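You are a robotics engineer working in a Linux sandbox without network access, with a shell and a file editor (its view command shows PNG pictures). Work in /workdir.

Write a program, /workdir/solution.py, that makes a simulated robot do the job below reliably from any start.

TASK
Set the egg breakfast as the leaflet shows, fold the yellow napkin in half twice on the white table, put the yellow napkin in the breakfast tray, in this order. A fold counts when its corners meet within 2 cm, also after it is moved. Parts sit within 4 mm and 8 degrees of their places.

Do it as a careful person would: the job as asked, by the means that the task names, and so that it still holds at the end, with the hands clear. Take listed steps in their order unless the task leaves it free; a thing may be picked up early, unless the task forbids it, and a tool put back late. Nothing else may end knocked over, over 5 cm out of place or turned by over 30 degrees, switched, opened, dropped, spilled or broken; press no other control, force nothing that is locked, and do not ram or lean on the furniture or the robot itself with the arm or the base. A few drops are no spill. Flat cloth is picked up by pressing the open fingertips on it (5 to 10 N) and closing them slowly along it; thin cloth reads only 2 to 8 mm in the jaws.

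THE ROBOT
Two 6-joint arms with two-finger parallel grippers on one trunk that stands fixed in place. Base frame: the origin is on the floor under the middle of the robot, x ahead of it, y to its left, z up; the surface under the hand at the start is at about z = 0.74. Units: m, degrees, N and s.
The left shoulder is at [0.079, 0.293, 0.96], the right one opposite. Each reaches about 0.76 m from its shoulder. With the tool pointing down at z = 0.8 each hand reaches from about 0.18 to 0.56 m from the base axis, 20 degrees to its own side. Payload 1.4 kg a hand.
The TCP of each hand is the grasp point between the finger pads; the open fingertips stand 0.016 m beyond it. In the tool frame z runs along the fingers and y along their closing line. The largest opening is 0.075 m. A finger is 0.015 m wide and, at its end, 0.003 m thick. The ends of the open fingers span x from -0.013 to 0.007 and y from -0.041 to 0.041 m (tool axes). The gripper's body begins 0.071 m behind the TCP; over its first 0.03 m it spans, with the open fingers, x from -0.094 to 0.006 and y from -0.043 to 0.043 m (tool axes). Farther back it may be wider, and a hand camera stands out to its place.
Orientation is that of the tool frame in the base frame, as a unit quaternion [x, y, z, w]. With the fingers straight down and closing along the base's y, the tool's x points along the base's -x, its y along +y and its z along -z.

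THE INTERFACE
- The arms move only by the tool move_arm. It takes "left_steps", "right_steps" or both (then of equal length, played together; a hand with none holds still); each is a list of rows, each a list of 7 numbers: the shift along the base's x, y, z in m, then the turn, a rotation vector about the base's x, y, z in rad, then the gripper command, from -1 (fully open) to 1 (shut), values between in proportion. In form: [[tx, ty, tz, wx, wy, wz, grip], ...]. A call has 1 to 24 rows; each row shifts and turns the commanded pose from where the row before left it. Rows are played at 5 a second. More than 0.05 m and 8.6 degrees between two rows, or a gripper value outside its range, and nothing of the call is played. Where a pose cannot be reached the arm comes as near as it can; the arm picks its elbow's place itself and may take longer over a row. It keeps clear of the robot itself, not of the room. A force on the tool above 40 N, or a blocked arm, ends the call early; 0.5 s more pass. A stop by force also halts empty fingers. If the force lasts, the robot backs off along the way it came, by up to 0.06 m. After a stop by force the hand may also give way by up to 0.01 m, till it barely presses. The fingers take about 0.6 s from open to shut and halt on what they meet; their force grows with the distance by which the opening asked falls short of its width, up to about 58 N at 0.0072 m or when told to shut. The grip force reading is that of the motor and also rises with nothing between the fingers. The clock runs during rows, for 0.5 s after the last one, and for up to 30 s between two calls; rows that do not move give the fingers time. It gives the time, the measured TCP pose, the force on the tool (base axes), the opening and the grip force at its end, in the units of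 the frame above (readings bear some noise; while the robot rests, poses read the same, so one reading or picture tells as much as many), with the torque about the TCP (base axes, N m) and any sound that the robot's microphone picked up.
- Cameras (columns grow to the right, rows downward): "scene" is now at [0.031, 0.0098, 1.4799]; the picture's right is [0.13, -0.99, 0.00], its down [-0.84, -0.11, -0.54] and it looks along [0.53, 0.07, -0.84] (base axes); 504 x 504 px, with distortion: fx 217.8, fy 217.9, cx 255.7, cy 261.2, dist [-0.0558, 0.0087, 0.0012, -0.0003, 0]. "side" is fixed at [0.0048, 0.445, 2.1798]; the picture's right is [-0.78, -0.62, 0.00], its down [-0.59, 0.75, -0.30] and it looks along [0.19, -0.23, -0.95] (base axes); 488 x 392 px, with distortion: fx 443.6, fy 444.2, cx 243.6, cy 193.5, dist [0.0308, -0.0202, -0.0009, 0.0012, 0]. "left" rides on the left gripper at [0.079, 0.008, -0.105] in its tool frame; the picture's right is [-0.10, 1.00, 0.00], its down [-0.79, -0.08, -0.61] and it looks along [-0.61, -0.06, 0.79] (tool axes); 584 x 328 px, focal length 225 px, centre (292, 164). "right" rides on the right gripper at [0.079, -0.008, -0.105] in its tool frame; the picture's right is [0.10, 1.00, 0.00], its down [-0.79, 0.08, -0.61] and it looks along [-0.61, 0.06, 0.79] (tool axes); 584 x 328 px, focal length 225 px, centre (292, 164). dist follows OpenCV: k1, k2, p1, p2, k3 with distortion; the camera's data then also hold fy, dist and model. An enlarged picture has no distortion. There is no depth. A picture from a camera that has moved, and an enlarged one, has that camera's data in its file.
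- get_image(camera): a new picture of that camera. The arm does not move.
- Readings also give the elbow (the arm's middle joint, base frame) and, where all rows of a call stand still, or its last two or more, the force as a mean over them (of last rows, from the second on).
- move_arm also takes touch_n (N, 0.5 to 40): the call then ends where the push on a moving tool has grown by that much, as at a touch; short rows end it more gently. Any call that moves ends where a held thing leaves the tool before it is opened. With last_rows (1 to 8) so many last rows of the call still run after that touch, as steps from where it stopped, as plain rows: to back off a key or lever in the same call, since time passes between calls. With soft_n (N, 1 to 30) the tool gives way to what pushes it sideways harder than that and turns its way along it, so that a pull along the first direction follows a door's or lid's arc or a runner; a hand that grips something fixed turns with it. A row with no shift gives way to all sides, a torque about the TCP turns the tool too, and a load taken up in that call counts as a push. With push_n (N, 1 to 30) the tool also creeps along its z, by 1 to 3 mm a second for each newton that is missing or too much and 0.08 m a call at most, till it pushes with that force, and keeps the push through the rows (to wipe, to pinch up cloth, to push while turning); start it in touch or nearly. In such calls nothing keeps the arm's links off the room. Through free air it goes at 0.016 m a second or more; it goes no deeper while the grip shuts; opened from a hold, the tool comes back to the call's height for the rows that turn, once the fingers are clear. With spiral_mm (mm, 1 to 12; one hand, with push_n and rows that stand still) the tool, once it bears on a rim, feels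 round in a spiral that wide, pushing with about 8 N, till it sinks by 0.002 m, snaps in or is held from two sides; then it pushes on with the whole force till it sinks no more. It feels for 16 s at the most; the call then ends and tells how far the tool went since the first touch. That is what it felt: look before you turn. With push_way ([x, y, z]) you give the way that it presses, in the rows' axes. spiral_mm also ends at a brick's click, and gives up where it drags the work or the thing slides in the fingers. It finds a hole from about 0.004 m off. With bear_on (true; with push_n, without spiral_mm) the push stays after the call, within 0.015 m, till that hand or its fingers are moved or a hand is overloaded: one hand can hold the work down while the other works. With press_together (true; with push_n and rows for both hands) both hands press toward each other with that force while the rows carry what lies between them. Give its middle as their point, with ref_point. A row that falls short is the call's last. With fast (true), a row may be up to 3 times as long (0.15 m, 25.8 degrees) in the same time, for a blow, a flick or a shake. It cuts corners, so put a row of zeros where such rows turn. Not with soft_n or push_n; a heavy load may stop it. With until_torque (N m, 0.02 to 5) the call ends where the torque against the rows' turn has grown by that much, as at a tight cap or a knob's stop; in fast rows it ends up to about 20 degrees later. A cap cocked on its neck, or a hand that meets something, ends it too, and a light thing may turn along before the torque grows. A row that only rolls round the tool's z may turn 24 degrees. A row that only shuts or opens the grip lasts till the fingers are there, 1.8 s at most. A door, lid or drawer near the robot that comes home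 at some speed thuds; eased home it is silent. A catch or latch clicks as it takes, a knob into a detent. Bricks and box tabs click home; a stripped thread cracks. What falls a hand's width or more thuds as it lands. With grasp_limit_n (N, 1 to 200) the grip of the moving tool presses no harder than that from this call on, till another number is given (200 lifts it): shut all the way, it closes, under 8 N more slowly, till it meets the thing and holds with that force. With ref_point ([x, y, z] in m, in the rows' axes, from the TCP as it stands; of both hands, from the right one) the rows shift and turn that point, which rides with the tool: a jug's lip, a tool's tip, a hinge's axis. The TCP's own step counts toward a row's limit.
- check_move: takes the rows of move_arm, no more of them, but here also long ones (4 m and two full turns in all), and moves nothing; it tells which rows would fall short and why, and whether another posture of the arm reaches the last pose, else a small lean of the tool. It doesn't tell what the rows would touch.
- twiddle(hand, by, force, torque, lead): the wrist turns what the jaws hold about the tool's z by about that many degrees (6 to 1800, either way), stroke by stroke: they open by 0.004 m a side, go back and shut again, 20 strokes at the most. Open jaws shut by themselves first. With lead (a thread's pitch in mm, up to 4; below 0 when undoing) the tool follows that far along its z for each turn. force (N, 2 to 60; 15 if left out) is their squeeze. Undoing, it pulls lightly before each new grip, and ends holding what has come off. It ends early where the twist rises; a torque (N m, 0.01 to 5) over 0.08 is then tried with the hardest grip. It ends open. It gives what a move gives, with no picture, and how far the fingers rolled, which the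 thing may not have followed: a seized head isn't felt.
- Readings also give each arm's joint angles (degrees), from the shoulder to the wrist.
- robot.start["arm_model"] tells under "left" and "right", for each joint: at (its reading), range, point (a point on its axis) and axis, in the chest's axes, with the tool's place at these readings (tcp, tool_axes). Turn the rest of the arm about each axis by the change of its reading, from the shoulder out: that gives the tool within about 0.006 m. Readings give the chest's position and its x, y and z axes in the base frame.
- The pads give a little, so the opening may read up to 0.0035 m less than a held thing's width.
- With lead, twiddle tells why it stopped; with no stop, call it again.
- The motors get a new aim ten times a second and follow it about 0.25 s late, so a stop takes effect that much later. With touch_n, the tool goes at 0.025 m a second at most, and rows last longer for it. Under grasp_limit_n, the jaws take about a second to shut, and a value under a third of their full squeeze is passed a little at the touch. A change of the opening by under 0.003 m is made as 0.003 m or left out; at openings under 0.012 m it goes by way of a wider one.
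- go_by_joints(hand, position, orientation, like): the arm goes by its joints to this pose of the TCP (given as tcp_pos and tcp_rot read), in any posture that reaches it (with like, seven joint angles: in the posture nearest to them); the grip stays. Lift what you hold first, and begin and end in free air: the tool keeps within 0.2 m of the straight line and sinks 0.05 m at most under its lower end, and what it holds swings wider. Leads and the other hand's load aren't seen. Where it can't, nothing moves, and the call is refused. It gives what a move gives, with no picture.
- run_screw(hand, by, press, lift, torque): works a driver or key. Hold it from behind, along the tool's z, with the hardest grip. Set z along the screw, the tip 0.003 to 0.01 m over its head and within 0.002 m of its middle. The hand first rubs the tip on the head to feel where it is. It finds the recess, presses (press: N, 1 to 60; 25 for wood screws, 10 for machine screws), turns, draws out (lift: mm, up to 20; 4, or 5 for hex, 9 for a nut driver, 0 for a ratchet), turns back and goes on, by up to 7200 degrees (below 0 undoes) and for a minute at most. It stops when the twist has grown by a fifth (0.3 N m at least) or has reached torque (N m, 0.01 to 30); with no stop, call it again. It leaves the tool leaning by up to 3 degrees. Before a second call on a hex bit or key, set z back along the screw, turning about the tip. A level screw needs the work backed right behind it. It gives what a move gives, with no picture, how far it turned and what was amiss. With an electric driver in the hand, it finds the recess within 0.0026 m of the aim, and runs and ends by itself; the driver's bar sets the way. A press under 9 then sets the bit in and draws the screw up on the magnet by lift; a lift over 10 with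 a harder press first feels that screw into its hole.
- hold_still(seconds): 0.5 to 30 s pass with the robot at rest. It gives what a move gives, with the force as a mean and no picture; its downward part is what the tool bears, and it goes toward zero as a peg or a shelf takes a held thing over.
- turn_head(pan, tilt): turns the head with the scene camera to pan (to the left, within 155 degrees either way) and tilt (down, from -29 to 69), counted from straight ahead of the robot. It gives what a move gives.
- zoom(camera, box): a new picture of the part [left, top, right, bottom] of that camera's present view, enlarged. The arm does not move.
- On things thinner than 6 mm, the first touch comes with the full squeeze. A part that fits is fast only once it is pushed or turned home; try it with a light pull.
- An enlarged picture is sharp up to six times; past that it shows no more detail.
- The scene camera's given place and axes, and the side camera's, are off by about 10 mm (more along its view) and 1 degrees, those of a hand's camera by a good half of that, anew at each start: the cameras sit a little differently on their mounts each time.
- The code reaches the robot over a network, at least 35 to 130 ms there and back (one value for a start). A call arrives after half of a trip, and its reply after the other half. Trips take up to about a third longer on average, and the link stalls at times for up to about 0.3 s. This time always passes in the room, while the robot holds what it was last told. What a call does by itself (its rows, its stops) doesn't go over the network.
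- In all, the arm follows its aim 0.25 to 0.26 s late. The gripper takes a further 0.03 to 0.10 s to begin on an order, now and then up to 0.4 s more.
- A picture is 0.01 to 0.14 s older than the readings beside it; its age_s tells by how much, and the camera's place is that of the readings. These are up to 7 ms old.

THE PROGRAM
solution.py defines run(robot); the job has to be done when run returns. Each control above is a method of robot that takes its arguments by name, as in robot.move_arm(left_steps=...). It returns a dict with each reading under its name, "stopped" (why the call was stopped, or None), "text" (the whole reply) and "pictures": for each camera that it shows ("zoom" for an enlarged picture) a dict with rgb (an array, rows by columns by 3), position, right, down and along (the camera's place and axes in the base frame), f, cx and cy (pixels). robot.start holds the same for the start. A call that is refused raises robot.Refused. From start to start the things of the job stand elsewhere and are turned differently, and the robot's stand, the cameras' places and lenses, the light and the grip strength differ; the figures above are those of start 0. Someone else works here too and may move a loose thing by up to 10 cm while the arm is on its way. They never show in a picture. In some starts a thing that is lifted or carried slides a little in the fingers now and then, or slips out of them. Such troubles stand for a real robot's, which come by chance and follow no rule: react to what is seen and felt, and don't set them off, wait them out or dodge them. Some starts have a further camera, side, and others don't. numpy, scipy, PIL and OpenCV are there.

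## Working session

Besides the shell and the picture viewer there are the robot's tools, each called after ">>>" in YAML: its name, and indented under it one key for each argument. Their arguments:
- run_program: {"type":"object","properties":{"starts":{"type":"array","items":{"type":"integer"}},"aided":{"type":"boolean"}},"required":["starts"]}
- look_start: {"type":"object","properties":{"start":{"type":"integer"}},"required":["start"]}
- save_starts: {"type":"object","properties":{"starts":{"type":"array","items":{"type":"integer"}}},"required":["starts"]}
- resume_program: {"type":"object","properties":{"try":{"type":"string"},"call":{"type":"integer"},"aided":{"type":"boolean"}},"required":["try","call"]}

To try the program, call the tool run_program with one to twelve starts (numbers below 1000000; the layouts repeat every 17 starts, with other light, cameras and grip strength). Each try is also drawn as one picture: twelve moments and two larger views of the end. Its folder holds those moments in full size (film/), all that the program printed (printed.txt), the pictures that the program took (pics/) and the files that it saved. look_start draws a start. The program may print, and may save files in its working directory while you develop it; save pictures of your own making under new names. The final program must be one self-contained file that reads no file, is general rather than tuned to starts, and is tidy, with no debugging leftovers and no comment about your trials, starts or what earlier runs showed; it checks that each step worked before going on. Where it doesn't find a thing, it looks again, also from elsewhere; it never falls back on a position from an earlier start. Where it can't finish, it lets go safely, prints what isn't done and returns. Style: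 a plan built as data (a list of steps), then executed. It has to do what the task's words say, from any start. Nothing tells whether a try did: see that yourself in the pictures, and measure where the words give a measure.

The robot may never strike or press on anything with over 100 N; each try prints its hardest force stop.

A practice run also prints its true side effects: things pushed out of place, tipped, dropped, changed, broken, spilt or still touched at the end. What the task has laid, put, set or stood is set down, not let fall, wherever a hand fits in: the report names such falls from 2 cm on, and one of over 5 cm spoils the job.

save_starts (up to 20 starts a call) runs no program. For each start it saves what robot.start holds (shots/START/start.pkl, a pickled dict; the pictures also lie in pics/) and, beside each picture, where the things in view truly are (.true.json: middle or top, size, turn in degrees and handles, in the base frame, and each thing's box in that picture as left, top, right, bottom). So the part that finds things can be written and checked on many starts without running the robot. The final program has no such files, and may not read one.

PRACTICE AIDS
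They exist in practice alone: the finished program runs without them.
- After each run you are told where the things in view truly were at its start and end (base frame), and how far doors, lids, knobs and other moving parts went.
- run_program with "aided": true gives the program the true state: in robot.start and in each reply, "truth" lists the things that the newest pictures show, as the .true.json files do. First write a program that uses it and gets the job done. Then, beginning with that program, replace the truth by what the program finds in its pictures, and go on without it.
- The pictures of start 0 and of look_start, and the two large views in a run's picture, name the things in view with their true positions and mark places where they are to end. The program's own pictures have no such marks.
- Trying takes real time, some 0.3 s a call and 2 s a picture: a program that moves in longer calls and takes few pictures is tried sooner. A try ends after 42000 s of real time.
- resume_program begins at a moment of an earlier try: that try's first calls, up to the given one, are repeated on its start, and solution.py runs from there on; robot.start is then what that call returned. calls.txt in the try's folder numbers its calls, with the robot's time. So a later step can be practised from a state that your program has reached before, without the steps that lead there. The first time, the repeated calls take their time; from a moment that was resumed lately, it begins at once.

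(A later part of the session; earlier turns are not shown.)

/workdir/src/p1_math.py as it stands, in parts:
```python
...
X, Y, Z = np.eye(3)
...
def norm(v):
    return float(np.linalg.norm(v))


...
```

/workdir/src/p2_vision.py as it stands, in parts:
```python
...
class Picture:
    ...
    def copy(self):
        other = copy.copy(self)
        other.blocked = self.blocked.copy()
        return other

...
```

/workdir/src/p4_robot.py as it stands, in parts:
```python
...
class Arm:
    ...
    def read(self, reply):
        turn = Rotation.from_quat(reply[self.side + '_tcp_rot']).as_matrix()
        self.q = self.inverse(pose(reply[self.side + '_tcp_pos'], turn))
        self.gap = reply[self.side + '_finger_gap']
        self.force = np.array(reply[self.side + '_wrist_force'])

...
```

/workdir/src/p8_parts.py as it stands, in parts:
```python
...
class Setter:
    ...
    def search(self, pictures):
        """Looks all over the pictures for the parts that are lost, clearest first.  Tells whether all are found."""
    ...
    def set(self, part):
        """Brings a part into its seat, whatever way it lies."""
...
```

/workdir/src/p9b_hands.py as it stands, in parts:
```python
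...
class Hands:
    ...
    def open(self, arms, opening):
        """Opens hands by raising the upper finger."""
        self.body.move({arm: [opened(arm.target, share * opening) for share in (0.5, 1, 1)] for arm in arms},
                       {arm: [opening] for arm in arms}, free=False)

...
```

View /workdir/tmp/m.png

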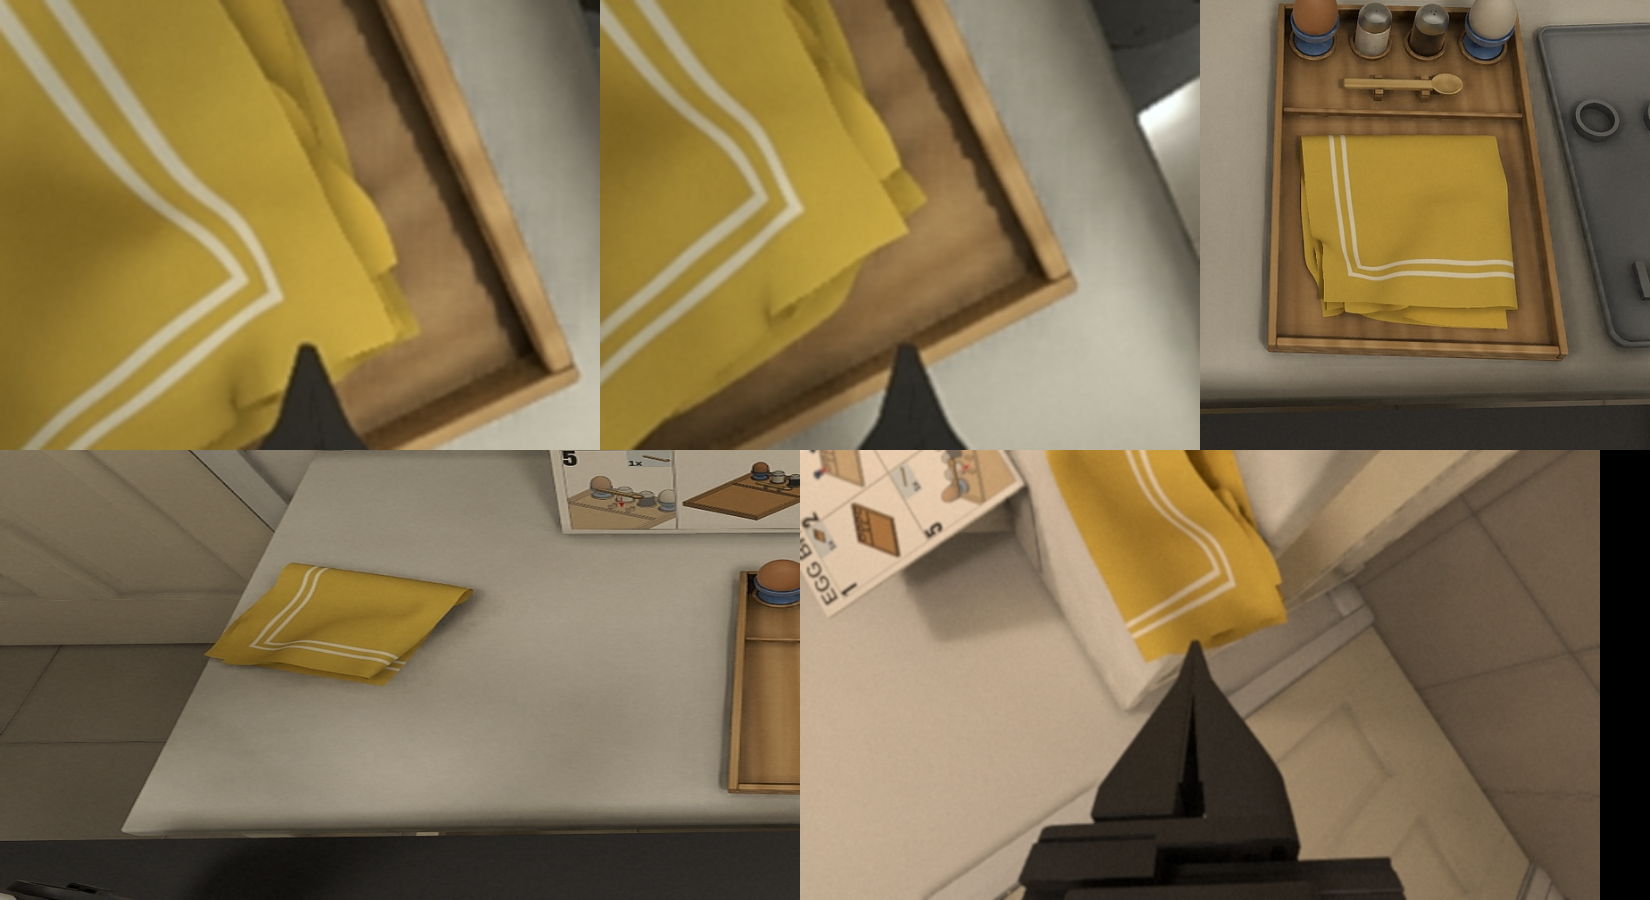

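```bash
cd /workdir; sed -n 12,75p src/x_spy.py | cut -c1-260; grep -nE "sight|landed|released|FOLD 1|rehears|felt" runs/041_start338/log.txt | cut -c1-220 | head -30; sed -n '/def feel/,/def see_tray/p' src/p5_belief.py
```

```text
def watch(robot,c,F,hands=True):
    L,R=arms=c.body.arms; H=F.hands; robot.cloth=[]; look=c.belief.look; count={}
    if getattr(robot.__dict__.get('data'),'append',None) is None: robot.data=[]
    def keep(*k):
        p=look(*k)
        robot.data.append(dict(call=len(robot.log)-1,camera=p.pose,arms=[a.pose for a in arms],gaps=[a.gap for a in arms],K=corners(robot),x=c.belief.x.copy(),left=c.left)); return p
    c.belief.look=keep
    def state(): return ' '.join(f'{a.side[0].upper()}{I(fingertips(a.pose)-TABLE*Z)}g{mm(a.gap)}' for a in arms if abs(a.pose[1,3])<.62 and a.pose[0,3]>.24)
    def shots(label,eyes=()):
        y=c.belief.tray[1,3]; c.belief.look(None,box(.2,.7,y+.08,y+.6) if 'tray' not in label or label[-1] in '01' else box(.25,.7,y-.2,y+.25)); K=corners(robot)
        robot.say('   ',label,I(K-TABLE*Z),offs(K),state())
        for a in eyes: c.belief.look(a)
    def caller(depth=2):
        f=sys._getframe(depth)
        while f.f_code.co_name in ('draw','h','drag','haul','<lambda>'): f=f.f_back
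        n=f.f_code.co_name.replace('_',' '); count[n]=count.get(n,-1)+1; return f'{n} {count[n]}'
    def after(obj,name,fn):
        f=getattr(obj,name)
        def h(*a,**k):
            who=caller()  if name in ('glide','stroke') else None
            try: r=f(*a,**k)
            except Trouble as e: robot.say('TROUBLE',name,e); raise
            fn(who,r,*a,**k); return r
        setattr(obj,name,h)
    post=H.posture; whys=[]
    def posture(arm,point,wish,*a,**k):
        T=post(arm,point,wish,*a,**k); J=H.crowding(arm,T,**{n:v for n,v in k.items() if n in ('opening','others','room')})
        whys.append(f"{arm.side[0]}{(rotvec(wish.T@T[:3,:3])/DEG).round().astype(int).tolist()}".replace(' ','')+(f'J{J:.0f}' if J>1.5 else '')); return T
    H.posture=posture
    def flush():
        odd=[w for w in whys if 'J' in w]; del whys[:]; return ' '.join(odd)
    def glided(who,r,keys,*a,**k):
        odd=flush()
        if odd: robot.say('      keys',odd)
        shots(who,list(keys[0]) if hands and k.get('rest') else ())
    after(H,'glide',glided)
    def stroked(who,r,arm,keys,*a): robot.say('stroke',I(fingertips(keys[0])[:2]),I((fingertips(keys[-1])-fingertips(keys[0]))[:2]),'did',I(r[:2]),flush()); shots(who)
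    after(H,'stroke',stroked)
    feel=c.belief.feel
    def felt(arm,spot,n,o,q=None):
        at=lambda:fingertips(arm.true(arm.q if q is None else q,arm.errors)); p=at(); feel(arm,spot,n,o,q); robot.say('felt' if q is None else 'rehearsed',n,mm(at()-p))
    c.belief.feel=felt
    def near(P): K=corners(robot); return I((P-K[np.linalg.norm(K-P,axis=1).argmin()])[:2])
    after(F,'survey',lambda who,r,*a:robot.say('survey',I(np.linalg.norm(sides(r[1]),axis=1)),round(heading(sides(r[1])[1])/DEG),[near(P) for P in r[1]],'   seen',I(corners(robot)-TABLE*Z),offs(corners(robot))))
    after(F,'corner',lambda who,r,arm,n,*a:robot.say('sight '+arm.side if arm else 'corner','HIDDEN' if r is n else '','moved',I((r-n)[:2]),'err',near(r)))
    after(F,'jutting',lambda who,r,n,*a:robot.say('jutting',I(r[0]),'over',I(r[1]-c.left),'moved',I((r-n)[:2]),'true',I(corners(robot)-[0,c.left,TABLE])))
    after(F,'grip',lambda who,r,P,*a:(robot.say('grip',r,'hold',I(P-fingertips(L.pose)),flush()),shots('gripped',[L])))
    after(F,'straddle',lambda who,r,*a:(robot.say('straddle',I(r),I((corners(robot)[3]-fingertips(R.pose))@R.pose[:3,:3]),flush()),shots('both',[R])))
    after(F,'find_edges',lambda who,r:robot.say('edges',I(c.near-robot.truth['white table'][0]['top'][0]+.35),I(c.left-robot.truth['white table'][0]['top'][1]-.708),flush()))
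    for n in ('present','take','bring','free','turn_packet'): after(F,n,lambda *a:None)
    see=Drape.see0=getattr(Drape,'see0',Drape.see_inset)
    def see_inset(s,arm): see(s,arm); robot.say('insets',I(list(s.insets.values())),'tail',I(s.tails[L]),'skew',round(s.skew))
    Drape.see_inset=see_inset
    hem=Drape.hem0=getattr(Drape,'hem0',Drape.see_hem)
    def see_hem(s): hem(s); robot.say('hem err',*map(near,s.corners.values()))
    Drape.see_hem=see_hem
    mv=c.body.move
    def move(paths,*a,**k):
        r=mv(paths,*a,**k)
        for arm,p in paths.items():
            e=arm.pose[:3,3]-p[-1][:3,3]
            if norm(e)>12*MM and 'pushes' not in k and sys._getframe(1).f_code.co_name not in ('travel','stroke'): robot.say('  off',sys._getframe(1).f_code.co_name,arm.side,I(e))
        return r
    c.body.move=move; return shots
5:[24 t=54 r=166] felt [0. 1. 0.] [ 0.1 -4.5 -0.2]
8:[31 t=72 r=225] felt [0. 0. 1.] [ 0.  -0.  -0.4]
12:[41 t=91 r=328] felt [0. 0. 1.] [ 0.1 -0.   4.5]
30:[82 t=149 r=1010] sight left  moved [0, 1] err [0, -2]
31:[83 t=149 r=1012] sight right  moved [2, 7] err [1, 5]
33:[88 t=152 r=1043] sight left  moved [0, 0] err [0, -2]
34:[89 t=152 r=1046] sight right  moved [2, 0] err [3, 4]
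57:[149 t=243 r=1940]     FOLD 1 [[422, 33, 6], [409, 386, 0], [413, 379, 1], [429, 27, 4]] 3-0:[7, -6, -2] 2-1:[4, -7, 1] 
60:[161 t=272 r=2099] felt [0. 0. 1.] [ 0.1 -0.   2.2]
67:[174 t=289 r=2267] rehearsed [0. 0. 1.] [-0.2  0.2 -7.1]
69:[179 t=297 r=2398] sight left  moved [5, -4] err [0, -7]
71:[183 t=299 r=2434] sight left  moved [2, -6] err [1, -6]
84:[217 t=358 r=2797] felt [0. 0. 1.] [ 0.1 -0.1  4.9]
88:[228 t=382 r=2972] felt [0. 0. 1.] [-0.1 -0.   2.6]
    def feel(self, arm, spot, normal, offset, q=None):
        """Learns that a spot of the tool rests on the plane with that normal and offset, now or at the motor angles q."""
        base = slice(self.JOINTS[arm.side].start + 9, self.JOINTS[arm.side].start + 12)
        self.P[base, base] += np.outer(normal, normal) * (4 * MM) ** 2
        self.pin(arm, arm.q if q is None else q, lambda T: apply(T, spot) @ normal - offset, 0.5 * MM)

    def update(self, H, before, change, after):
        """Takes in that the quantities H @ x, with a covariance `before`, have changed and now have another."""
        gain = self.P @ H.T @ np.linalg.inv(before)
        self.x += gain @ change
        self.P -= gain @ (before - after) @ gain.T
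        for arm in self.body.arms:
            arm.errors = self.x[self.JOINTS[arm.side]].copy()

    @property
    def tray(self):
        return self.tray_at(self.x)

    def tray_at(self, x):
        east, north, turn = x[self.TRAY]
        return pose([east, north, TABLE], rot(turn * Z))

    def put_tray(self, T, shift=8 * MM, turn=3 * DEG):
        """Forgets where the tray was, and takes T as the new guess."""
        self.x[self.TRAY] = T[0, 3], T[1, 3], heading(T[:, 0])
        self.P[self.TRAY], self.P[:, self.TRAY] = 0, 0
        self.P[self.TRAY, self.TRAY] = np.diag([shift, shift, turn]) ** 2

    def loosen_tray(self, by):
        """Allows for the tray having been nudged."""
        self.P[self.TRAY, self.TRAY] += np.diag([by, by, by / 0.2]) ** 2

    def mount(self, arm, x):
        return arm.mount @ nudge(x[self.MOUNT[arm.side]], np.zeros(3))

    def camera(self, arm, x):
        """The true pose of an arm's camera or, with no arm, of the scene camera."""
        if arm is None:
            return Picture.placed(self.body.lenses['scene']) @ nudge(x[self.SCENE], np.zeros(3))
        return arm.true(arm.q, x[self.JOINTS[arm.side]]) @ self.mount(arm, x)

    def look(self, arm=None, around=None):
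        """A picture with its true pose: the whole view, or one enlarged to hold the points `around`."""
        name = arm.side if arm else 'scene'
        lens, camera = self.body.lenses[name], self.camera(arm, self.x)
        picture = self.body.picture(name, None if around is None else frame(lens, apply(inv(camera), around)))
        picture.pose = camera
        if arm:
            for hull in Fingers(arm.gap).hulls():
                picture.block(apply(arm.pose, hull), 3 * picture.f / lens['f'])
        return picture

    def observe(self, camera, relative, slack, fitted, least):
        """Learns from a good fit of a shape whose pose in the camera's frame is relative(x)."""
        T = camera @ relative(self.x)
        steps = 1e-5 * np.eye(len(self.x))
        H = np.array([motion(camera @ relative(self.x + step) @ inv(T), T[:3, 3]) for step in steps]).T / 1e-5
        S = H @ self.P @ H.T + slack
        fit = fitted(T, S)
        if fit.support < least or fit.count < 20 or fit.strain > 60:
            return None
        self.update(H, S, fit.x, np.linalg.inv(fit.information / 4 + np.linalg.inv(S)))
        return fit

    def see_tray(self, arm, pictures, within, load=(), search=False, least=0.3, hint=None):
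```

```bash
cd /workdir; sed -n 26,42p runs/041_start338/log.txt | cut -c1-220; cat > tmp/r5.py <<'E'
import re,glob,numpy as np
rows=[]
for d in sorted(glob.glob('runs/03[3-9]_start*')+glob.glob('runs/04[01]_start*')):
    try: L=open(d+'/log.txt').read().split('\n')
    except: continue
    k=[i for i,l in enumerate(L) if re.search(r'\]\s+release 0',l)]
    if not k: continue
    k=k[0]; g=lambda pat:[l for l in L[:k] if pat in l]
    try:
        er=eval(g('sight right')[-1].split('err')[1]); el=eval(g('sight left')[-1].split('err')[1])
        rel=[l for l in L[k:k+4] if re.search(r'\]\s+release',l)][-1]; held=[l for l in L[:k] if re.search(r'\]\s+fold \d',l)][-1]
        f=lambda l,n:eval(re.search(n+r':(\[[^\]]*\])',l)[1])
        rows.append([int(d[5:8]),*er,*f(held,'3-0'),*f(rel,'3-0'),*el,*f(held,'2-1'),*f(rel,'2-1')])
    except Exception as e: pass
A=np.array(rows,float); print(len(A))
for r in sorted(set(A[:,0])):
    B=A[A[:,0]==r]; print(int(r),len(B),'mean',B[:,1:].mean(0).round(0),'\n       sd',B[:,1:].std(0).round(0))
B=A[(np.abs(A[:,6])<35)&(np.abs(A[:,1])<20)&(np.abs(A[:,14])<35)].copy()
for r in set(B[:,0]): B[B[:,0]==r,1:]-=B[B[:,0]==r,1:].mean(0)
names='run erx ery hx hy hz fx fy fz elx ely lhx lhy lhz lfx lfy lfz'.split()
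for t,xs in (('fx',['erx']),('hx',['erx']),('hz',['erx']),('fy',['ery']),('fx',['hx']),('lfx',['elx']),('lfy',['ely']),('lhz',['elx']),('fx',['lfx'])):
    y=B[:,names.index(t)]; X=B[:,[names.index(x) for x in xs]]; b=np.linalg.lstsq(X,y,rcond=None)[0]; print(t,xs,b.round(2),'sd x',X.std(0).round(1),'sd',y.std().round(1),'->',(y-X@b).std().round(1),len(y))
E
python3 tmp/r5.py
```

```text
[74 t=142 r=908] hem err [-2, -3] [5, -1]
[76 t=145 r=950]     lay out 1 [[411, 29, 12], [410, 382, 0], [575, 384, 194], [588, 28, 180]]  L[588, 368, 179]g1.5 R[599, 65, 183]g1.5
[77 t=145 r=952] hem err [-3, -3] [5, -3]
[79 t=149 r=1004]     lay out 2 [[418, 28, 13], [407, 382, 0], [453, 379, 83], [461, 19, 69]] 3-0:[43, -9, 56] 2-1:[46, -3, 83] L[466, 359, 71]g1.5 R[475, 56, 74]g1.5
[82 t=149 r=1010] sight left  moved [0, 1] err [0, -2]
[83 t=149 r=1012] sight right  moved [2, 7] err [1, 5]
[85 t=152 r=1036]     fold 0 [[418, 28, 13], [407, 382, 0], [437, 382, 51], [452, 22, 44]] 3-0:[34, -6, 31] 2-1:[30, 0, 51] L[453, 362, 41]g1.5 R[465, 60, 48]g1.5
[88 t=152 r=1043] sight left  moved [0, 0] err [0, -2]
[89 t=152 r=1046] sight right  moved [2, 0] err [3, 4]
[91 t=154 r=1085]     fold 1 [[419, 27, 13], [407, 383, 0], [422, 381, 22], [444, 21, 20]] 3-0:[25, -6, 7] 2-1:[15, -2, 22] L[438, 360, 12]g1.5 R[452, 59, 15]g1.5
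[96 t=159 r=1167]     release 0 [[409, 31, 11], [410, 387, 0], [422, 381, 22], [422, 28, 4]] 3-0:[13, -3, -7] 2-1:[12, -6, 22] L[438, 361, 12]g1.5 R[407, 65, 78]g17.7
[99 t=163 r=1211]     release 1 [[409, 31, 11], [410, 387, 0], [414, 380, 1], [423, 28, 3]] 3-0:[14, -3, -8] 2-1:[4, -7, 1] L[408, 400, 83]g17.7 R[407, 65, 78]g17.7
[102 t=171 r=1232] survey [359, 167] 2 [[162, 1], [157, 9], [-3, -3], [-8, -2]]    seen [[409, 31, 11], [410, 387, 0], [414, 380, 1], [423, 28, 3]] 3-0:[14, -3, -8] 2-1:[4, -7, 1]
[102 t=171 r=1232] TIDY left span 28 K12 u [3, 7] v [-3, 4] z [0, 1] max 8
[108 t=182 r=1305]   short [5, 3] K12 u [3, 7] v [-3, 4] z [0, 1] max 8
[108 t=182 r=1305] TIDIED K12 u [3, 7] v [-3, 4] z [0, 1] max 8
[108 t=182 r=1305] TIDY left span 28 K03 u [5, 2] v [-5, 8] z [11, 3] max 16
95
33 12 mean [ 2.  1. 15.  3. 22. -1.  5.  5. -0. -4. 13.  0. 22.  0. -2.  4.] 
       sd [ 5. 14.  9. 11. 11. 11.  8.  7.  2.  2.  3.  3.  1.  6.  5.  3.]
34 12 mean [ 2.  4. 13.  2. 27. -3.  6.  6. -1. -4. 13. -0. 22.  0. -2.  2.] 
       sd [2. 2. 7. 5. 8. 8. 4. 5. 1. 2. 3. 3. 2. 5. 3. 2.]
35 12 mean [-1.  7. 19.  6. 26.  1.  8.  5. -0. -4. 16.  0. 22.  6. -1.  3.] 
       sd [ 6. 12.  8. 12.  6.  7.  9.  3.  1.  1.  4.  4.  2.  6.  3.  3.]
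37 11 mean [-1.  0. 18.  2. 21. 10.  3.  4. -5. -3. 15. -1. 20.  7. -4.  4.] 
       sd [ 8. 13. 16. 11.  7. 17.  4.  5. 13.  2. 13.  3.  2. 16.  4.  4.]
38 12 mean [ 2. -1. 12.  1. 24. -2.  7.  4. -0. -3.  8. -1. 25. -4. -5.  3.] 
       sd [2. 1. 9. 4. 7. 8. 5. 5. 2. 2. 1. 2. 2. 5. 3. 4.]
39 12 mean [ 1.  4. 18.  1. 20.  7.  6.  4. -1. -4. 15. -0. 21.  6. -2.  2.] 
       sd [2. 3. 5. 5. 4. 7. 7. 3. 2. 1. 4. 3. 2. 4. 5. 2.]
40 12 mean [-1.  4. 17.  1. 22.  7.  6.  3. -0. -3. 14. -1. 21.  6. -2.  3.] 
       sd [2. 3. 8. 5. 5. 5. 3. 3. 1. 1. 3. 3. 2. 5. 3. 3.]
41 12 mean [ 2.  5. 22.  4. 18. 10.  8.  3. -0. -3. 17.  0. 21.  8. -2.  5.] 
       sd [5. 3. 8. 7. 7. 8. 7. 6. 1. 2. 3. 3. 2. 5. 3. 4.]
fx ['erx'] [0.37] sd x [4.3] sd 7.8 -> 7.7 94
hx ['erx'] [0.57] sd x [4.3] sd 7.7 -> 7.3 94
hz ['erx'] [0.34] sd x [4.3] sd 7.1 -> 6.9 94
fy ['ery'] [0.55] sd x [6.9] sd 6.3 -> 5.0 94
fx ['hx'] [0.54] sd x [7.7] sd 7.8 -> 6.7 94
lfx ['elx'] [0.35] sd x [1.4] sd 5.4 -> 5.4 94
lfy ['ely'] [0.23] sd x [1.6] sd 3.7 -> 3.7 94
lhz ['elx'] [0.08] sd x [1.4] sd 1.8 -> 1.8 94
fx ['lfx'] [0.43] sd x [5.4] sd 7.8 -> 7.5 94
```

```bash
cd /workdir; cat tmp/judge.py | tail -25; grep -h "IN tray" runs/041_start338/log.txt runs/039_start*/log.txt | head -3 | cut -c1-250; cat > tmp/r6.py <<'E'
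import re,glob,numpy as np,itertools
rows=[]
for d in sorted(glob.glob('runs/03[3-9]_start*')+glob.glob('runs/04[01]_start*')):
    try: L=open(d+'/log.txt').read().split('\n')
    except: continue
    k=[i for i,l in enumerate(L) if re.search(r'\]\s+release 1',l)]; e=[l for l in L if 'IN tray' in l]
    if not k or not e: continue
    try:
        f=lambda l,n:eval(re.search(n+r':(\[[^\]]*\])',l)[1]); rel=L[k[0]]
        K=np.array(eval(re.search(r'IN tray (\[\[.*?\]\])',e[-1])[1]),float); D=K-K[0]; D=np.c_[D[:,0],-D[:,1],D[:,2]]
        mx=max(np.linalg.norm(a-b) for a,b in itertools.combinations(K,2))
        r,l=f(rel,'3-0'),f(rel,'2-1')
        rows.append([int(d[5:8]),int(d.split('start')[1]),r[0],r[1],l[0],-l[1],*D[3],*(D[2]-D[1]),*D[1],mx])
    except Exception as x: pass
A=np.array(rows); np.set_printoptions(linewidth=200,suppress=True)
print('run start | raw b(ahead,in) a(ahead,in) | final K3-K0, K2-K1, K1-K0 (x,-y,z) max')
print(A[A[:,0]>=37].round().astype(int))
for r in sorted(set(A[:,0])): B=A[A[:,0]==r]; print(r,len(B),(B[:,-1]<=20).sum(),np.median(B[:,2:],0).round())
E
python3 tmp/r6.py
```

```text
import sys,json,numpy as np
np.set_printoptions(precision=0,suppress=True,linewidth=200)
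A=[]
for run in sys.argv[1:]:
  for l in open(f'tmp/res/{run}.txt'):
    p=l.split('|'); h=p[0].split(); s=h[0]; t=np.array(h[2:4],float); a=np.radians(float(h[4])); R=np.array([[np.cos(a),-np.sin(a)],[np.sin(a),np.cos(a)]])
    loc=lambda v:(np.array(v,float).reshape(-1,2)-t)@R*1e3
    K=np.array(json.loads(p[6]))*1e3; D=np.linalg.norm(K[:,None]-K,axis=2); i,j=np.unravel_index(D.argmax(),D.shape)
    rel=(K-K[0])[[3,2,1]]; rel=np.c_[-rel[:,1],rel[:,0],rel[:,2]]; A.append(rel)
    print(s,'cups',*loc(p[1].split()),'eggs',*loc(p[2].split()),'shak',*loc(p[3].split()),'spoon',*loc(p[4].split()[:2]),float(p[4].split()[2])-float(h[4]),'nap',*loc(p[5].split()),'| max %.1f K%d-K%d'%(D.max(),i,j),'K3,K2,K1:',*rel)
A=np.array(A); print('mean',*A.mean(0),'median',*np.median(A,0),'sd',*A.std(0))
[266 t=452 r=3716]     IN tray [[270, -52, 10], [276, -63, 11], [277, -60, 9], [268, -53, 10]] [[6, -11, 1], [7, -8, -1], [-2, -1, 0]] max 13 
[320 t=500 r=3759]     IN tray [[270, -54, 6], [269, -47, 6], [264, -57, 10], [261, -57, 7]] [[-1, 7, 0], [-6, -3, 4], [-9, -3, 1]] max 13 
[368 t=571 r=4016]     IN tray [[373, -165, 6], [374, -161, 6], [364, -171, 7], [370, -168, 7]] [[1, 4, 0], [-9, -6, 1], [-3, -3, 1]] max 14 
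run start | raw b(ahead,in) a(ahead,in) | final K3-K0, K2-K1, K1-K0 (x,-y,z) max
[[ 37 273  21  -1  13  -2 -10   7   3  -8  12  -1  -1  10   4  24]
 [ 37 275   7   7   8   6   1   8   1  -1  10   2   2  -4  -1  12]
 [ 37 276  -5   3   5   0   5  -5   2  -7   3  -7  15  -1  10  18]
 [ 37 277   9  -2  10   2  -3   1   0  -5   2  -2   0   5   3   9]
 [ 37 278   8   5   9   6  -2  13   1  -4   8   0  10  11   1  20]
 [ 37 279   3   7  14   4   3   8   1   1   4   0   1   5   2   9]
 [ 37 281  11   7  29  -2   2   4   1 -23  24   1  15   3   3  33]
 [ 37 282   4   4  11   4   0   4   2  -8  13   1  13  -8   1  18]
 [ 37 283  -4   1   2   6  -2  -6   0   0  -1  -3  10  -5   4  13]
 [ 37 285  59   6 -40  13  -9  84   0  13 -14   4   7   4   3  99]
 [ 37 286  -2  -3  15   3   5   6   3 -14   8  -2   5  -5   5  16]
 [ 38 287  -7   6  -4   4   0  -2   0  -6  -1  -2   2   3   3   6]
 [ 38 288  -8   6   1   1   3  -4   0 -13   2  -1   7   5   2  14]
 [ 38 289   6   1  -7   9  -5   1   1   0   3   0   6   3   1  12]
 [ 38 290  -7   4 -11  12  -4   1   2 -32  -1  -4  24  -9   4  32]
 [ 38 291   1   9 -10   7   3   3   1  -9  -4  -1  12  -5   1  13]
 [ 38 293 -13   4 -10   8  -3  -7   1  -7  -3  -6   6  -4   9  12]
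 [ 38 295   1  -2   4   3  -8   6   0  -3   8   0   0   2   1  10]
 [ 38 297  -3  14   1   0  16  -6   0 -15  -4  -8  12  -2   9  19]
 [ 38 299 -11  17  -1   4  -2  -6  -1  -9  22   7   8 -28  -1  29]
 [ 38 301   6   1   0   3  -4   8   1  -3   2  -1   4   2   3  10]
 [ 38 302  16   9  -4   8  -5  18   0  -2  -5  -5  12  15   7  20]
 [ 38 303 -11  12  -7   6  -2  -6   4  -9   0  -2  15 -15   6  22]
 [ 39 304   2   7  13   0  -9   3   1  -5  10   4  -1  -7   0  13]
 [ 39 305   8   7   9   2  -3   3   1 -10  10   1   1  -4   0  14]
 [ 39 306   9   7  -3   0   0   6   1  -2  -2  -5   3  -6   5  14]
 [ 39 307   4   5   4  10   6   2   1  -2  12   1   3 -12   0  14]
 [ 39 308  -4  21   8  -5   3   0   1  -9   3   1   8   4   5  10]
 [ 39 309  21   3   4   0 -12   8   1  -5  12   1   8 -26   0  39]
 [ 39 311  15   3  12   7  -1   1   2  -6  15   3   5  -8   0  16]
 [ 39 312  -3  19   3  -2   2   3   1  -3  -2  -1   9   8   2  12]
 [ 39 313  15   2   8   4  -5   6   0  -3   2  -1   5   3   2  11]
 [ 39 315  12   0   6   7  -8  19   1  -5  16  -1  14 -19   1  44]
 [ 41 332  16  12  13  -1  -9  17   0 -15  13   2  13  -2   2  29]
 [ 41 333  10   8   7   1   1   3   0  -4   0  -6  13   7   7  16]
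 [ 41 334  17   5   9   4   1   5  -1  -3  11  -2   8   9  11  22]
 [ 41 335   8   4  13   5  -4  19   0 -11  17   0  12   4   1  22]
 [ 41 336  -1   1  -3   3  -2   0   1  -2 -13  -1   9   8   2  14]
 [ 41 337   3  20   8  -1   0   7   5  -1  16  -2   1  -3   6  16]
 [ 41 338  14  -3   4   7  -2   1   0   1  -3  -2   6  11   1  13]
 [ 41 339  -3  11   9   6   3   1   1  -8  12   1   8   4   1  16]
 [ 41 340   0  16  -1   4   1   4   1 -12   4   0  10   2   3  13]
 [ 41 341  22  16  14  -2   6  14   1  -7   5   0   4  11   2  16]
 [ 41 342  18   3  13   3  -3  12   1 -10  18   1  14  -2   1  22]
 [ 41 343  11   1  10  -1  -1   8   0 -96 -58 -25  90  67  27 115]]
33.0 11 10 [ 0.  6. -2.  3.  3.  1.  1. -3.  2. -1.  1. -1.  4. 14.]
34.0 11 9 [-5.  6.  3.  2. -2.  1.  0.  2.  4.  0. -7. -1.  2. 17.]
35.0 12 10 [ 2.  8.  6.  0.  1.  2.  1. -8.  6. -0.  8.  0.  5. 17.]
37.0 11 8 [ 7.  4. 10.  4.  0.  6.  1. -5.  8.  0.  7.  3.  3. 18.]
38.0 12 8 [-5.  6. -4.  5. -2. -0.  0. -8. -0. -2.  8.  0.  3. 14.]
39.0 10 8 [ 8.  6.  7.  1. -2.  3.  1. -5. 10.  1.  5. -6.  0. 14.]
41.0 12 7 [10.  6.  9.  3. -0.  6.  0. -8.  8. -0. 10.  6.  2. 16.]
```

```bash
cd /workdir; grep -E "fold again|FOLD 2|TID|put in tray|IN tray" runs/041_start338/log.txt | cut -c1-230 | tail -22; cat > tmp/r7.py <<'E'
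import re,glob,numpy as np,itertools
rows=[]
def offs(K,turned):
    K=np.array(K,float); D=K-K[0]
    return D
for d in sorted(glob.glob('runs/03[3-9]_start*')+glob.glob('runs/04[01]_start*')):
    try: L=open(d+'/log.txt').read().split('\n')
    except: continue
    get=lambda l:np.array(eval(re.search(r'(\[\[.*?\]\])',l)[1]),float)
    try:
        i2=[i for i,l in enumerate(L) if 'FOLD 2' in l][0]
        rel=[l for l in L[:i2] if re.search(r'\]\s+fold again \d',l)][-1]; e=[l for l in L if 'IN tray' in l][-1]; put=[l for l in L if re.search(r'\]\s+put in tray \d',l)][-1]
        A,B,P,C=(get(l) for l in (rel,L[i2],put,e)); A-=A[0];B-=B[0];C-=C[0];P-=P[0]
        t=lambda C:np.c_[-C[:,1],C[:,0]]
        rows.append([int(d[5:8]),*A[1,:2],*A[2,:2],*A[3,:2],*B[1,:2],*B[2,:2],*B[3,:2],*t(P)[1],*t(P)[2],*t(P)[3],*t(C)[1],*t(C)[2],*t(C)[3]])
    except Exception as x: pass
A=np.array(rows); np.set_printoptions(linewidth=200,suppress=True)
print('(ahead,left) K1 K2 K3: released | tidied | put | final')
for r in sorted(set(A[:,0])): B=A[A[:,0]==r]; m=np.median(B[:,1:],0).round().astype(int).reshape(4,6); print(r,len(B),*m); print('   mad',*(1.48*np.median(np.abs(B[:,1:]-np.median(B[:,1:],0)),0)).round().astype(int).reshape(4,6))
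E
python3 tmp/r7.py
```

```text
[102 t=171 r=1232] TIDY left span 28 K12 u [3, 7] v [-3, 4] z [0, 1] max 8
[108 t=182 r=1305] TIDIED K12 u [3, 7] v [-3, 4] z [0, 1] max 8
[108 t=182 r=1305] TIDY left span 28 K03 u [5, 2] v [-5, 8] z [11, 3] max 16
[147 t=238 r=1924] TIDIED K03 u [7, 1] v [8, 15] z [6, 4] max 9
[177 t=297 r=2392]     fold again 0 [[414, 93, 8], [430, 113, 82], [432, 121, 75], [422, 86, 3]] [[16, 20, 74], [18, 28, 67], [8, -7, -5]] max 84 L[453, 125, 71]g1.7
[181 t=299 r=2429]     fold again 1 [[414, 87, 8], [427, 94, 46], [429, 102, 40], [423, 80, 3]] [[13, 7, 38], [15, 15, 32], [9, -7, -5]] max 45 L[450, 107, 37]g1.7
[185 t=301 r=2466]     fold again 2 [[415, 77, 8], [427, 84, 25], [429, 92, 19], [425, 71, 5]] [[12, 7, 17], [14, 15, 11], [10, -6, -3]] max 26 L[450, 95, 15]g1.7
[189 t=306 r=2508]     fold again 3 [[414, 78, 7], [428, 80, 5], [433, 82, 2], [424, 72, 2]] [[14, 2, -2], [19, 4, -5], [10, -6, -5]] max 20 L[435, 44, 79]g11.7
[192 t=313 r=2526] TIDY left span 28 K0321 u [9, 3, 13, 11] v [-2, 8, 17, 12] z [7, 2, 2, 5] max 20
[209 t=340 r=2720] TIDIED K0321 u [11, 5, 14, 14] v [1, 6, 8, 11] z [6, 1, 1, 2] max 11
[211 t=346 r=2735]     FOLD 2 [[417, 80, 6], [427, 83, 2], [424, 83, 1], [422, 74, 1]] [[10, 3, -4], [7, 3, -5], [5, -6, -5]] max 11 
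[242 t=404 r=3267]     put in tray 0 [[507, 344, 290], [502, 334, 284], [502, 334, 283], [498, 339, 290]] [[-5, -10, -6], [-5, -10, -7], [-9, -5, 0]] max 13 L[512, 321, 279]g2.0
[246 t=411 r=3379]     put in tray 1 [[427, -212, 274], [424, -224, 267], [425, -223, 267], [419, -220, 274]] [[-3, -12, -7], [-2, -11, -7], [-8, -8, 0]] max 14 L[434, -235, 271]g2.0
[250 t=419 r=3498]     put in tray 2 [[296, -62, 44], [293, -73, 37], [293, -72, 37], [289, -72, 46]] [[-3, -11, -7], [-3, -10, -7], [-7, -10, 2]] max 13 L[296, -83, 34]g2.0
[254 t=424 r=3560]     put in tray 3 [[269, -52, 11], [279, -64, 25], [279, -60, 22], [269, -53, 19]] [[10, -12, 14], [10, -8, 11], [0, -1, 8]] max 21 L[268, -53, 102]g18.0
[254 t=424 r=3560] TIDY right span 28 K0321 u [-4, -4, 6, 7] v [-5, -4, 3, 7] z [5, 13, 16, 19] max 21
[263 t=445 r=3696] TIDIED K0321 u [-3, -5, 4, 4] v [-5, -4, 3, 6] z [4, 4, 3, 5] max 13
[266 t=452 r=3716]     IN tray [[270, -52, 10], [276, -63, 11], [277, -60, 9], [268, -53, 10]] [[6, -11, 1], [7, -8, -1], [-2, -1, 0]] max 13 
(ahead,left) K1 K2 K3: released | tidied | put | final
33.0 11 [ 2 -3  2 -1 -2  4] [-2 -4 -1 -1 -2  3] [1 1 2 0 0 4] [-1  1  2 -2  1  3]
   mad [ 6  4 13  4  6  3] [ 9  7 10  7  7  6] [13  6  6  4  3  6] [6 6 3 4 4 4]
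34.0 11 [ 6  6  8  2 -3  1] [-4 -7  3 -5 -2 -3] [ 2 -7  6 -5 -4 -3] [-1 -7  6 -9  1 -2]
   mad [ 3  6 10  6  9  1] [7 3 6 4 4 6] [7 4 6 6 9 6] [7 9 7 4 7 4]
35.0 12 [0 4 6 3 0 1] [0 3 5 0 0 2] [-2  8  6  1  2  2] [0 8 5 0 2 1]
   mad [ 4  4 10  7  9  4] [7 5 8 7 9 4] [ 7  5 13  5 11  7] [ 7  4  9  6 10  6]
37.0 11 [4 3 8 2 6 0] [3 3 7 1 6 1] [3 7 6 2 7 0] [3 7 6 2 6 0]
   mad [ 4  7 12  6  7  1] [ 4  7 13  7  9  3] [ 9  7  9 12  6  4] [10  9  6 10  3  4]
38.0 12 [-3  4 -1  0 -2  0] [-2  3 -2  0 -2  0] [ 2  8  2  2 -2 -1] [ 0  8 -2 -1  0 -2]
   mad [13  4 12  7 11  4] [10  4 11  4 12  4] [10  6 10  7  7  6] [ 7  7 11  5  8  4]
39.0 10 [1 4 6 2 9 0] [0 5 6 2 8 0] [ 0 10  5  6  5  1] [-6  5  4  1  3 -2]
   mad [7 5 7 7 5 4] [8 3 8 4 6 4] [12  4  7  4  4  5] [11  4  4  3  4  7]
41.0 12 [ 2 10 14  2 11  0] [ 4 10 13  2  8  0] [ 6 12 13  5  6  0] [ 6 10 12  0  6  0]
   mad [6 5 4 4 7 4] [8 3 4 5 7 5] [6 4 7 6 9 4] [7 5 6 5 7 2]
```

```bash
cd /workdir; for r in 033 035 038 039 040 041 042; do f=$(ls runs/${r}_start*/solution.py | head -1); echo "== $r"; grep -nE "self.tails = |landing\) \* MM|landing \* MM|key\(-0.00|self.key\(0, 0.02|back - [0-9]+ \* MM|key\(0.001|for arm, up in|0.034 \* out" $f | cut -c1-190; done
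```

```text
== 033
2421:            return {arm: (other + hold + 4 * MM * ahead + (back - 4 * MM) * along + height * Z, *wish(ahead, turned))}
2440:        self.hands.glide([key(0.001, 0.026, 1), key(0, 0.016, 1)], 0.04, rest=1)
2544:        self.tails = {left: tail + 9 * MM, right: 22 * MM}
2559:                      - arm.sign * (self.insets[arm] - (1 + 3.5 * landing) * MM) * self.left, rot(self.yaw * Z) @ wish, leeway)
2621:        for arm, up in ((right, 0.011), (left, 0.008)):
2624:            self.hands.draw({arm: [0.034 * out + up * Z, 0.042 * out + 0.06 * Z]})
== 035
2471:            return {arm: (other + hold + (back - 2 * MM) * along + height * Z, *wish(ahead, turned))}
2490:        self.hands.glide([key(0.001, 0.026, 1), key(0, 0.016, 1)], 0.04, rest=1)
2587:                      - arm.sign * (self.insets[arm] - (1 + 3.5 * landing) * MM) * self.left, rot(self.yaw * Z) @ wish, leeway)
2650:        for arm, up in ((right, 0.011), (left, 0.008)):
2653:            self.hands.draw({arm: [0.034 * out + up * Z, 0.048 * out + 2 * up * Z, 0.052 * out + 0.06 * Z]})
== 038
2536:            return {arm: (other + hold + (back - 2 * MM) * along + height * Z, *wish(ahead, turned))}
2555:        self.hands.glide([key(0.001, 0.026, 1), key(0, 0.016, 1)], 0.04, rest=1)
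2633:        self.tails = {left: tail + 5 * MM, right: 24 * MM}
2650:                      - arm.sign * (self.insets[arm] - (1 + 3.5 * landing) * MM) * self.left, rot(self.yaw * Z) @ wish, leeway)
2735:        for arm, up in ((right, 0.011), (left, 0.008)):
2738:            self.hands.draw({arm: [0.034 * out + up * Z, 0.048 * out + 2 * up * Z, 0.052 * out + 0.06 * Z]})
== 039
2535:            return {arm: (other + hold + (back - 2 * MM) * along + height * Z, *wish(ahead, turned))}
2554:        self.hands.glide([key(0.001, 0.026, 1), key(0, 0.016, 1)], 0.04, rest=1)
2632:        self.tails = {left: tail + 10 * MM, right: 30 * MM}
2649:                      - arm.sign * (self.insets[arm] - (1 + 3.5 * landing) * MM) * self.left, rot(self.yaw * Z) @ wish, leeway)
2734:        for arm, up in ((right, 0.011), (left, 0.008)):
2737:            self.hands.draw({arm: [0.034 * out + up * Z, 0.048 * out + 2 * up * Z, 0.052 * out + 0.06 * Z]})
== 040
2535:            return {arm: (other + hold + (back - 2 * MM) * along + height * Z, *wish(ahead, turned))}
2554:        self.hands.glide([key(0.001, 0.026, 1), key(0, 0.016, 1)], 0.04, rest=1)
2632:        self.tails = {left: tail + 10 * MM, right: 30 * MM}
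2649:                      - arm.sign * (self.insets[arm] - (1 + 3.5 * landing) * MM) * self.left, rot(self.yaw * Z) @ wish, leeway)
2734:        for arm, up in ((right, 0.011), (left, 0.008)):
2737:            self.hands.draw({arm: [0.034 * out + up * Z, 0.048 * out + 2 * up * Z, 0.052 * out + 0.06 * Z]})
3026:    def key(back, height, turned, on=0): return {arm: (other + hold + (back - 2 * MM) * along + height * Z + on*ahead, *wish(ahead, turned))}
3043:    self.hands.glide([key(0.001, 0.026, 1), key(0, 0.016, 1)], 0.04, rest=1)
== 041
2535:            return {arm: (other + hold + (back - 2 * MM) * along + height * Z + on * ahead, *wish(ahead, turned))}
2545:        self.hands.glide([key(0.001, 0.026, 1), key(0, 0.016, 1)], 0.04, rest=1)
2623:        self.tails = {left: tail + 10 * MM, right: 30 * MM}
2640:                      - arm.sign * (self.insets[arm] - (1 + 3.5 * landing) * MM) * self.left, rot(self.yaw * Z) @ wish, leeway)
2725:        for arm, up in ((right, 0.011), (left, 0.008)):
2728:            self.hands.draw({arm: [0.034 * out + up * Z, 0.048 * out + 2 * up * Z, 0.052 * out + 0.06 * Z]})
== 042
2531:            return {arm: (other + hold + (back - 7 * MM) * along + height * Z + on * ahead, *wish(ahead, turned))}
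2541:        self.hands.glide([key(0.001, 0.026, 1), key(0, 0.016, 1)], 0.04, rest=1)
2619:        self.tails = {left: tail + 10 * MM, right: 30 * MM}
2636:                      - (arm.sign * (self.insets[arm] - (1 + 3.5 * landing) * MM) + 3 * landing * MM) * self.left,
2716:        self.hands.glide([self.key(0, 0.024, (0, 31), True), self.key(-0.005, 0.015, (0, 31), True)], 0.04, rest=1)
2722:        for arm, up in ((right, 0.011), (left, 0.008)):
2725:            self.hands.draw({arm: [0.034 * out + up * Z, 0.048 * out + 2 * up * Z, 0.052 * out + 0.06 * Z]})
```

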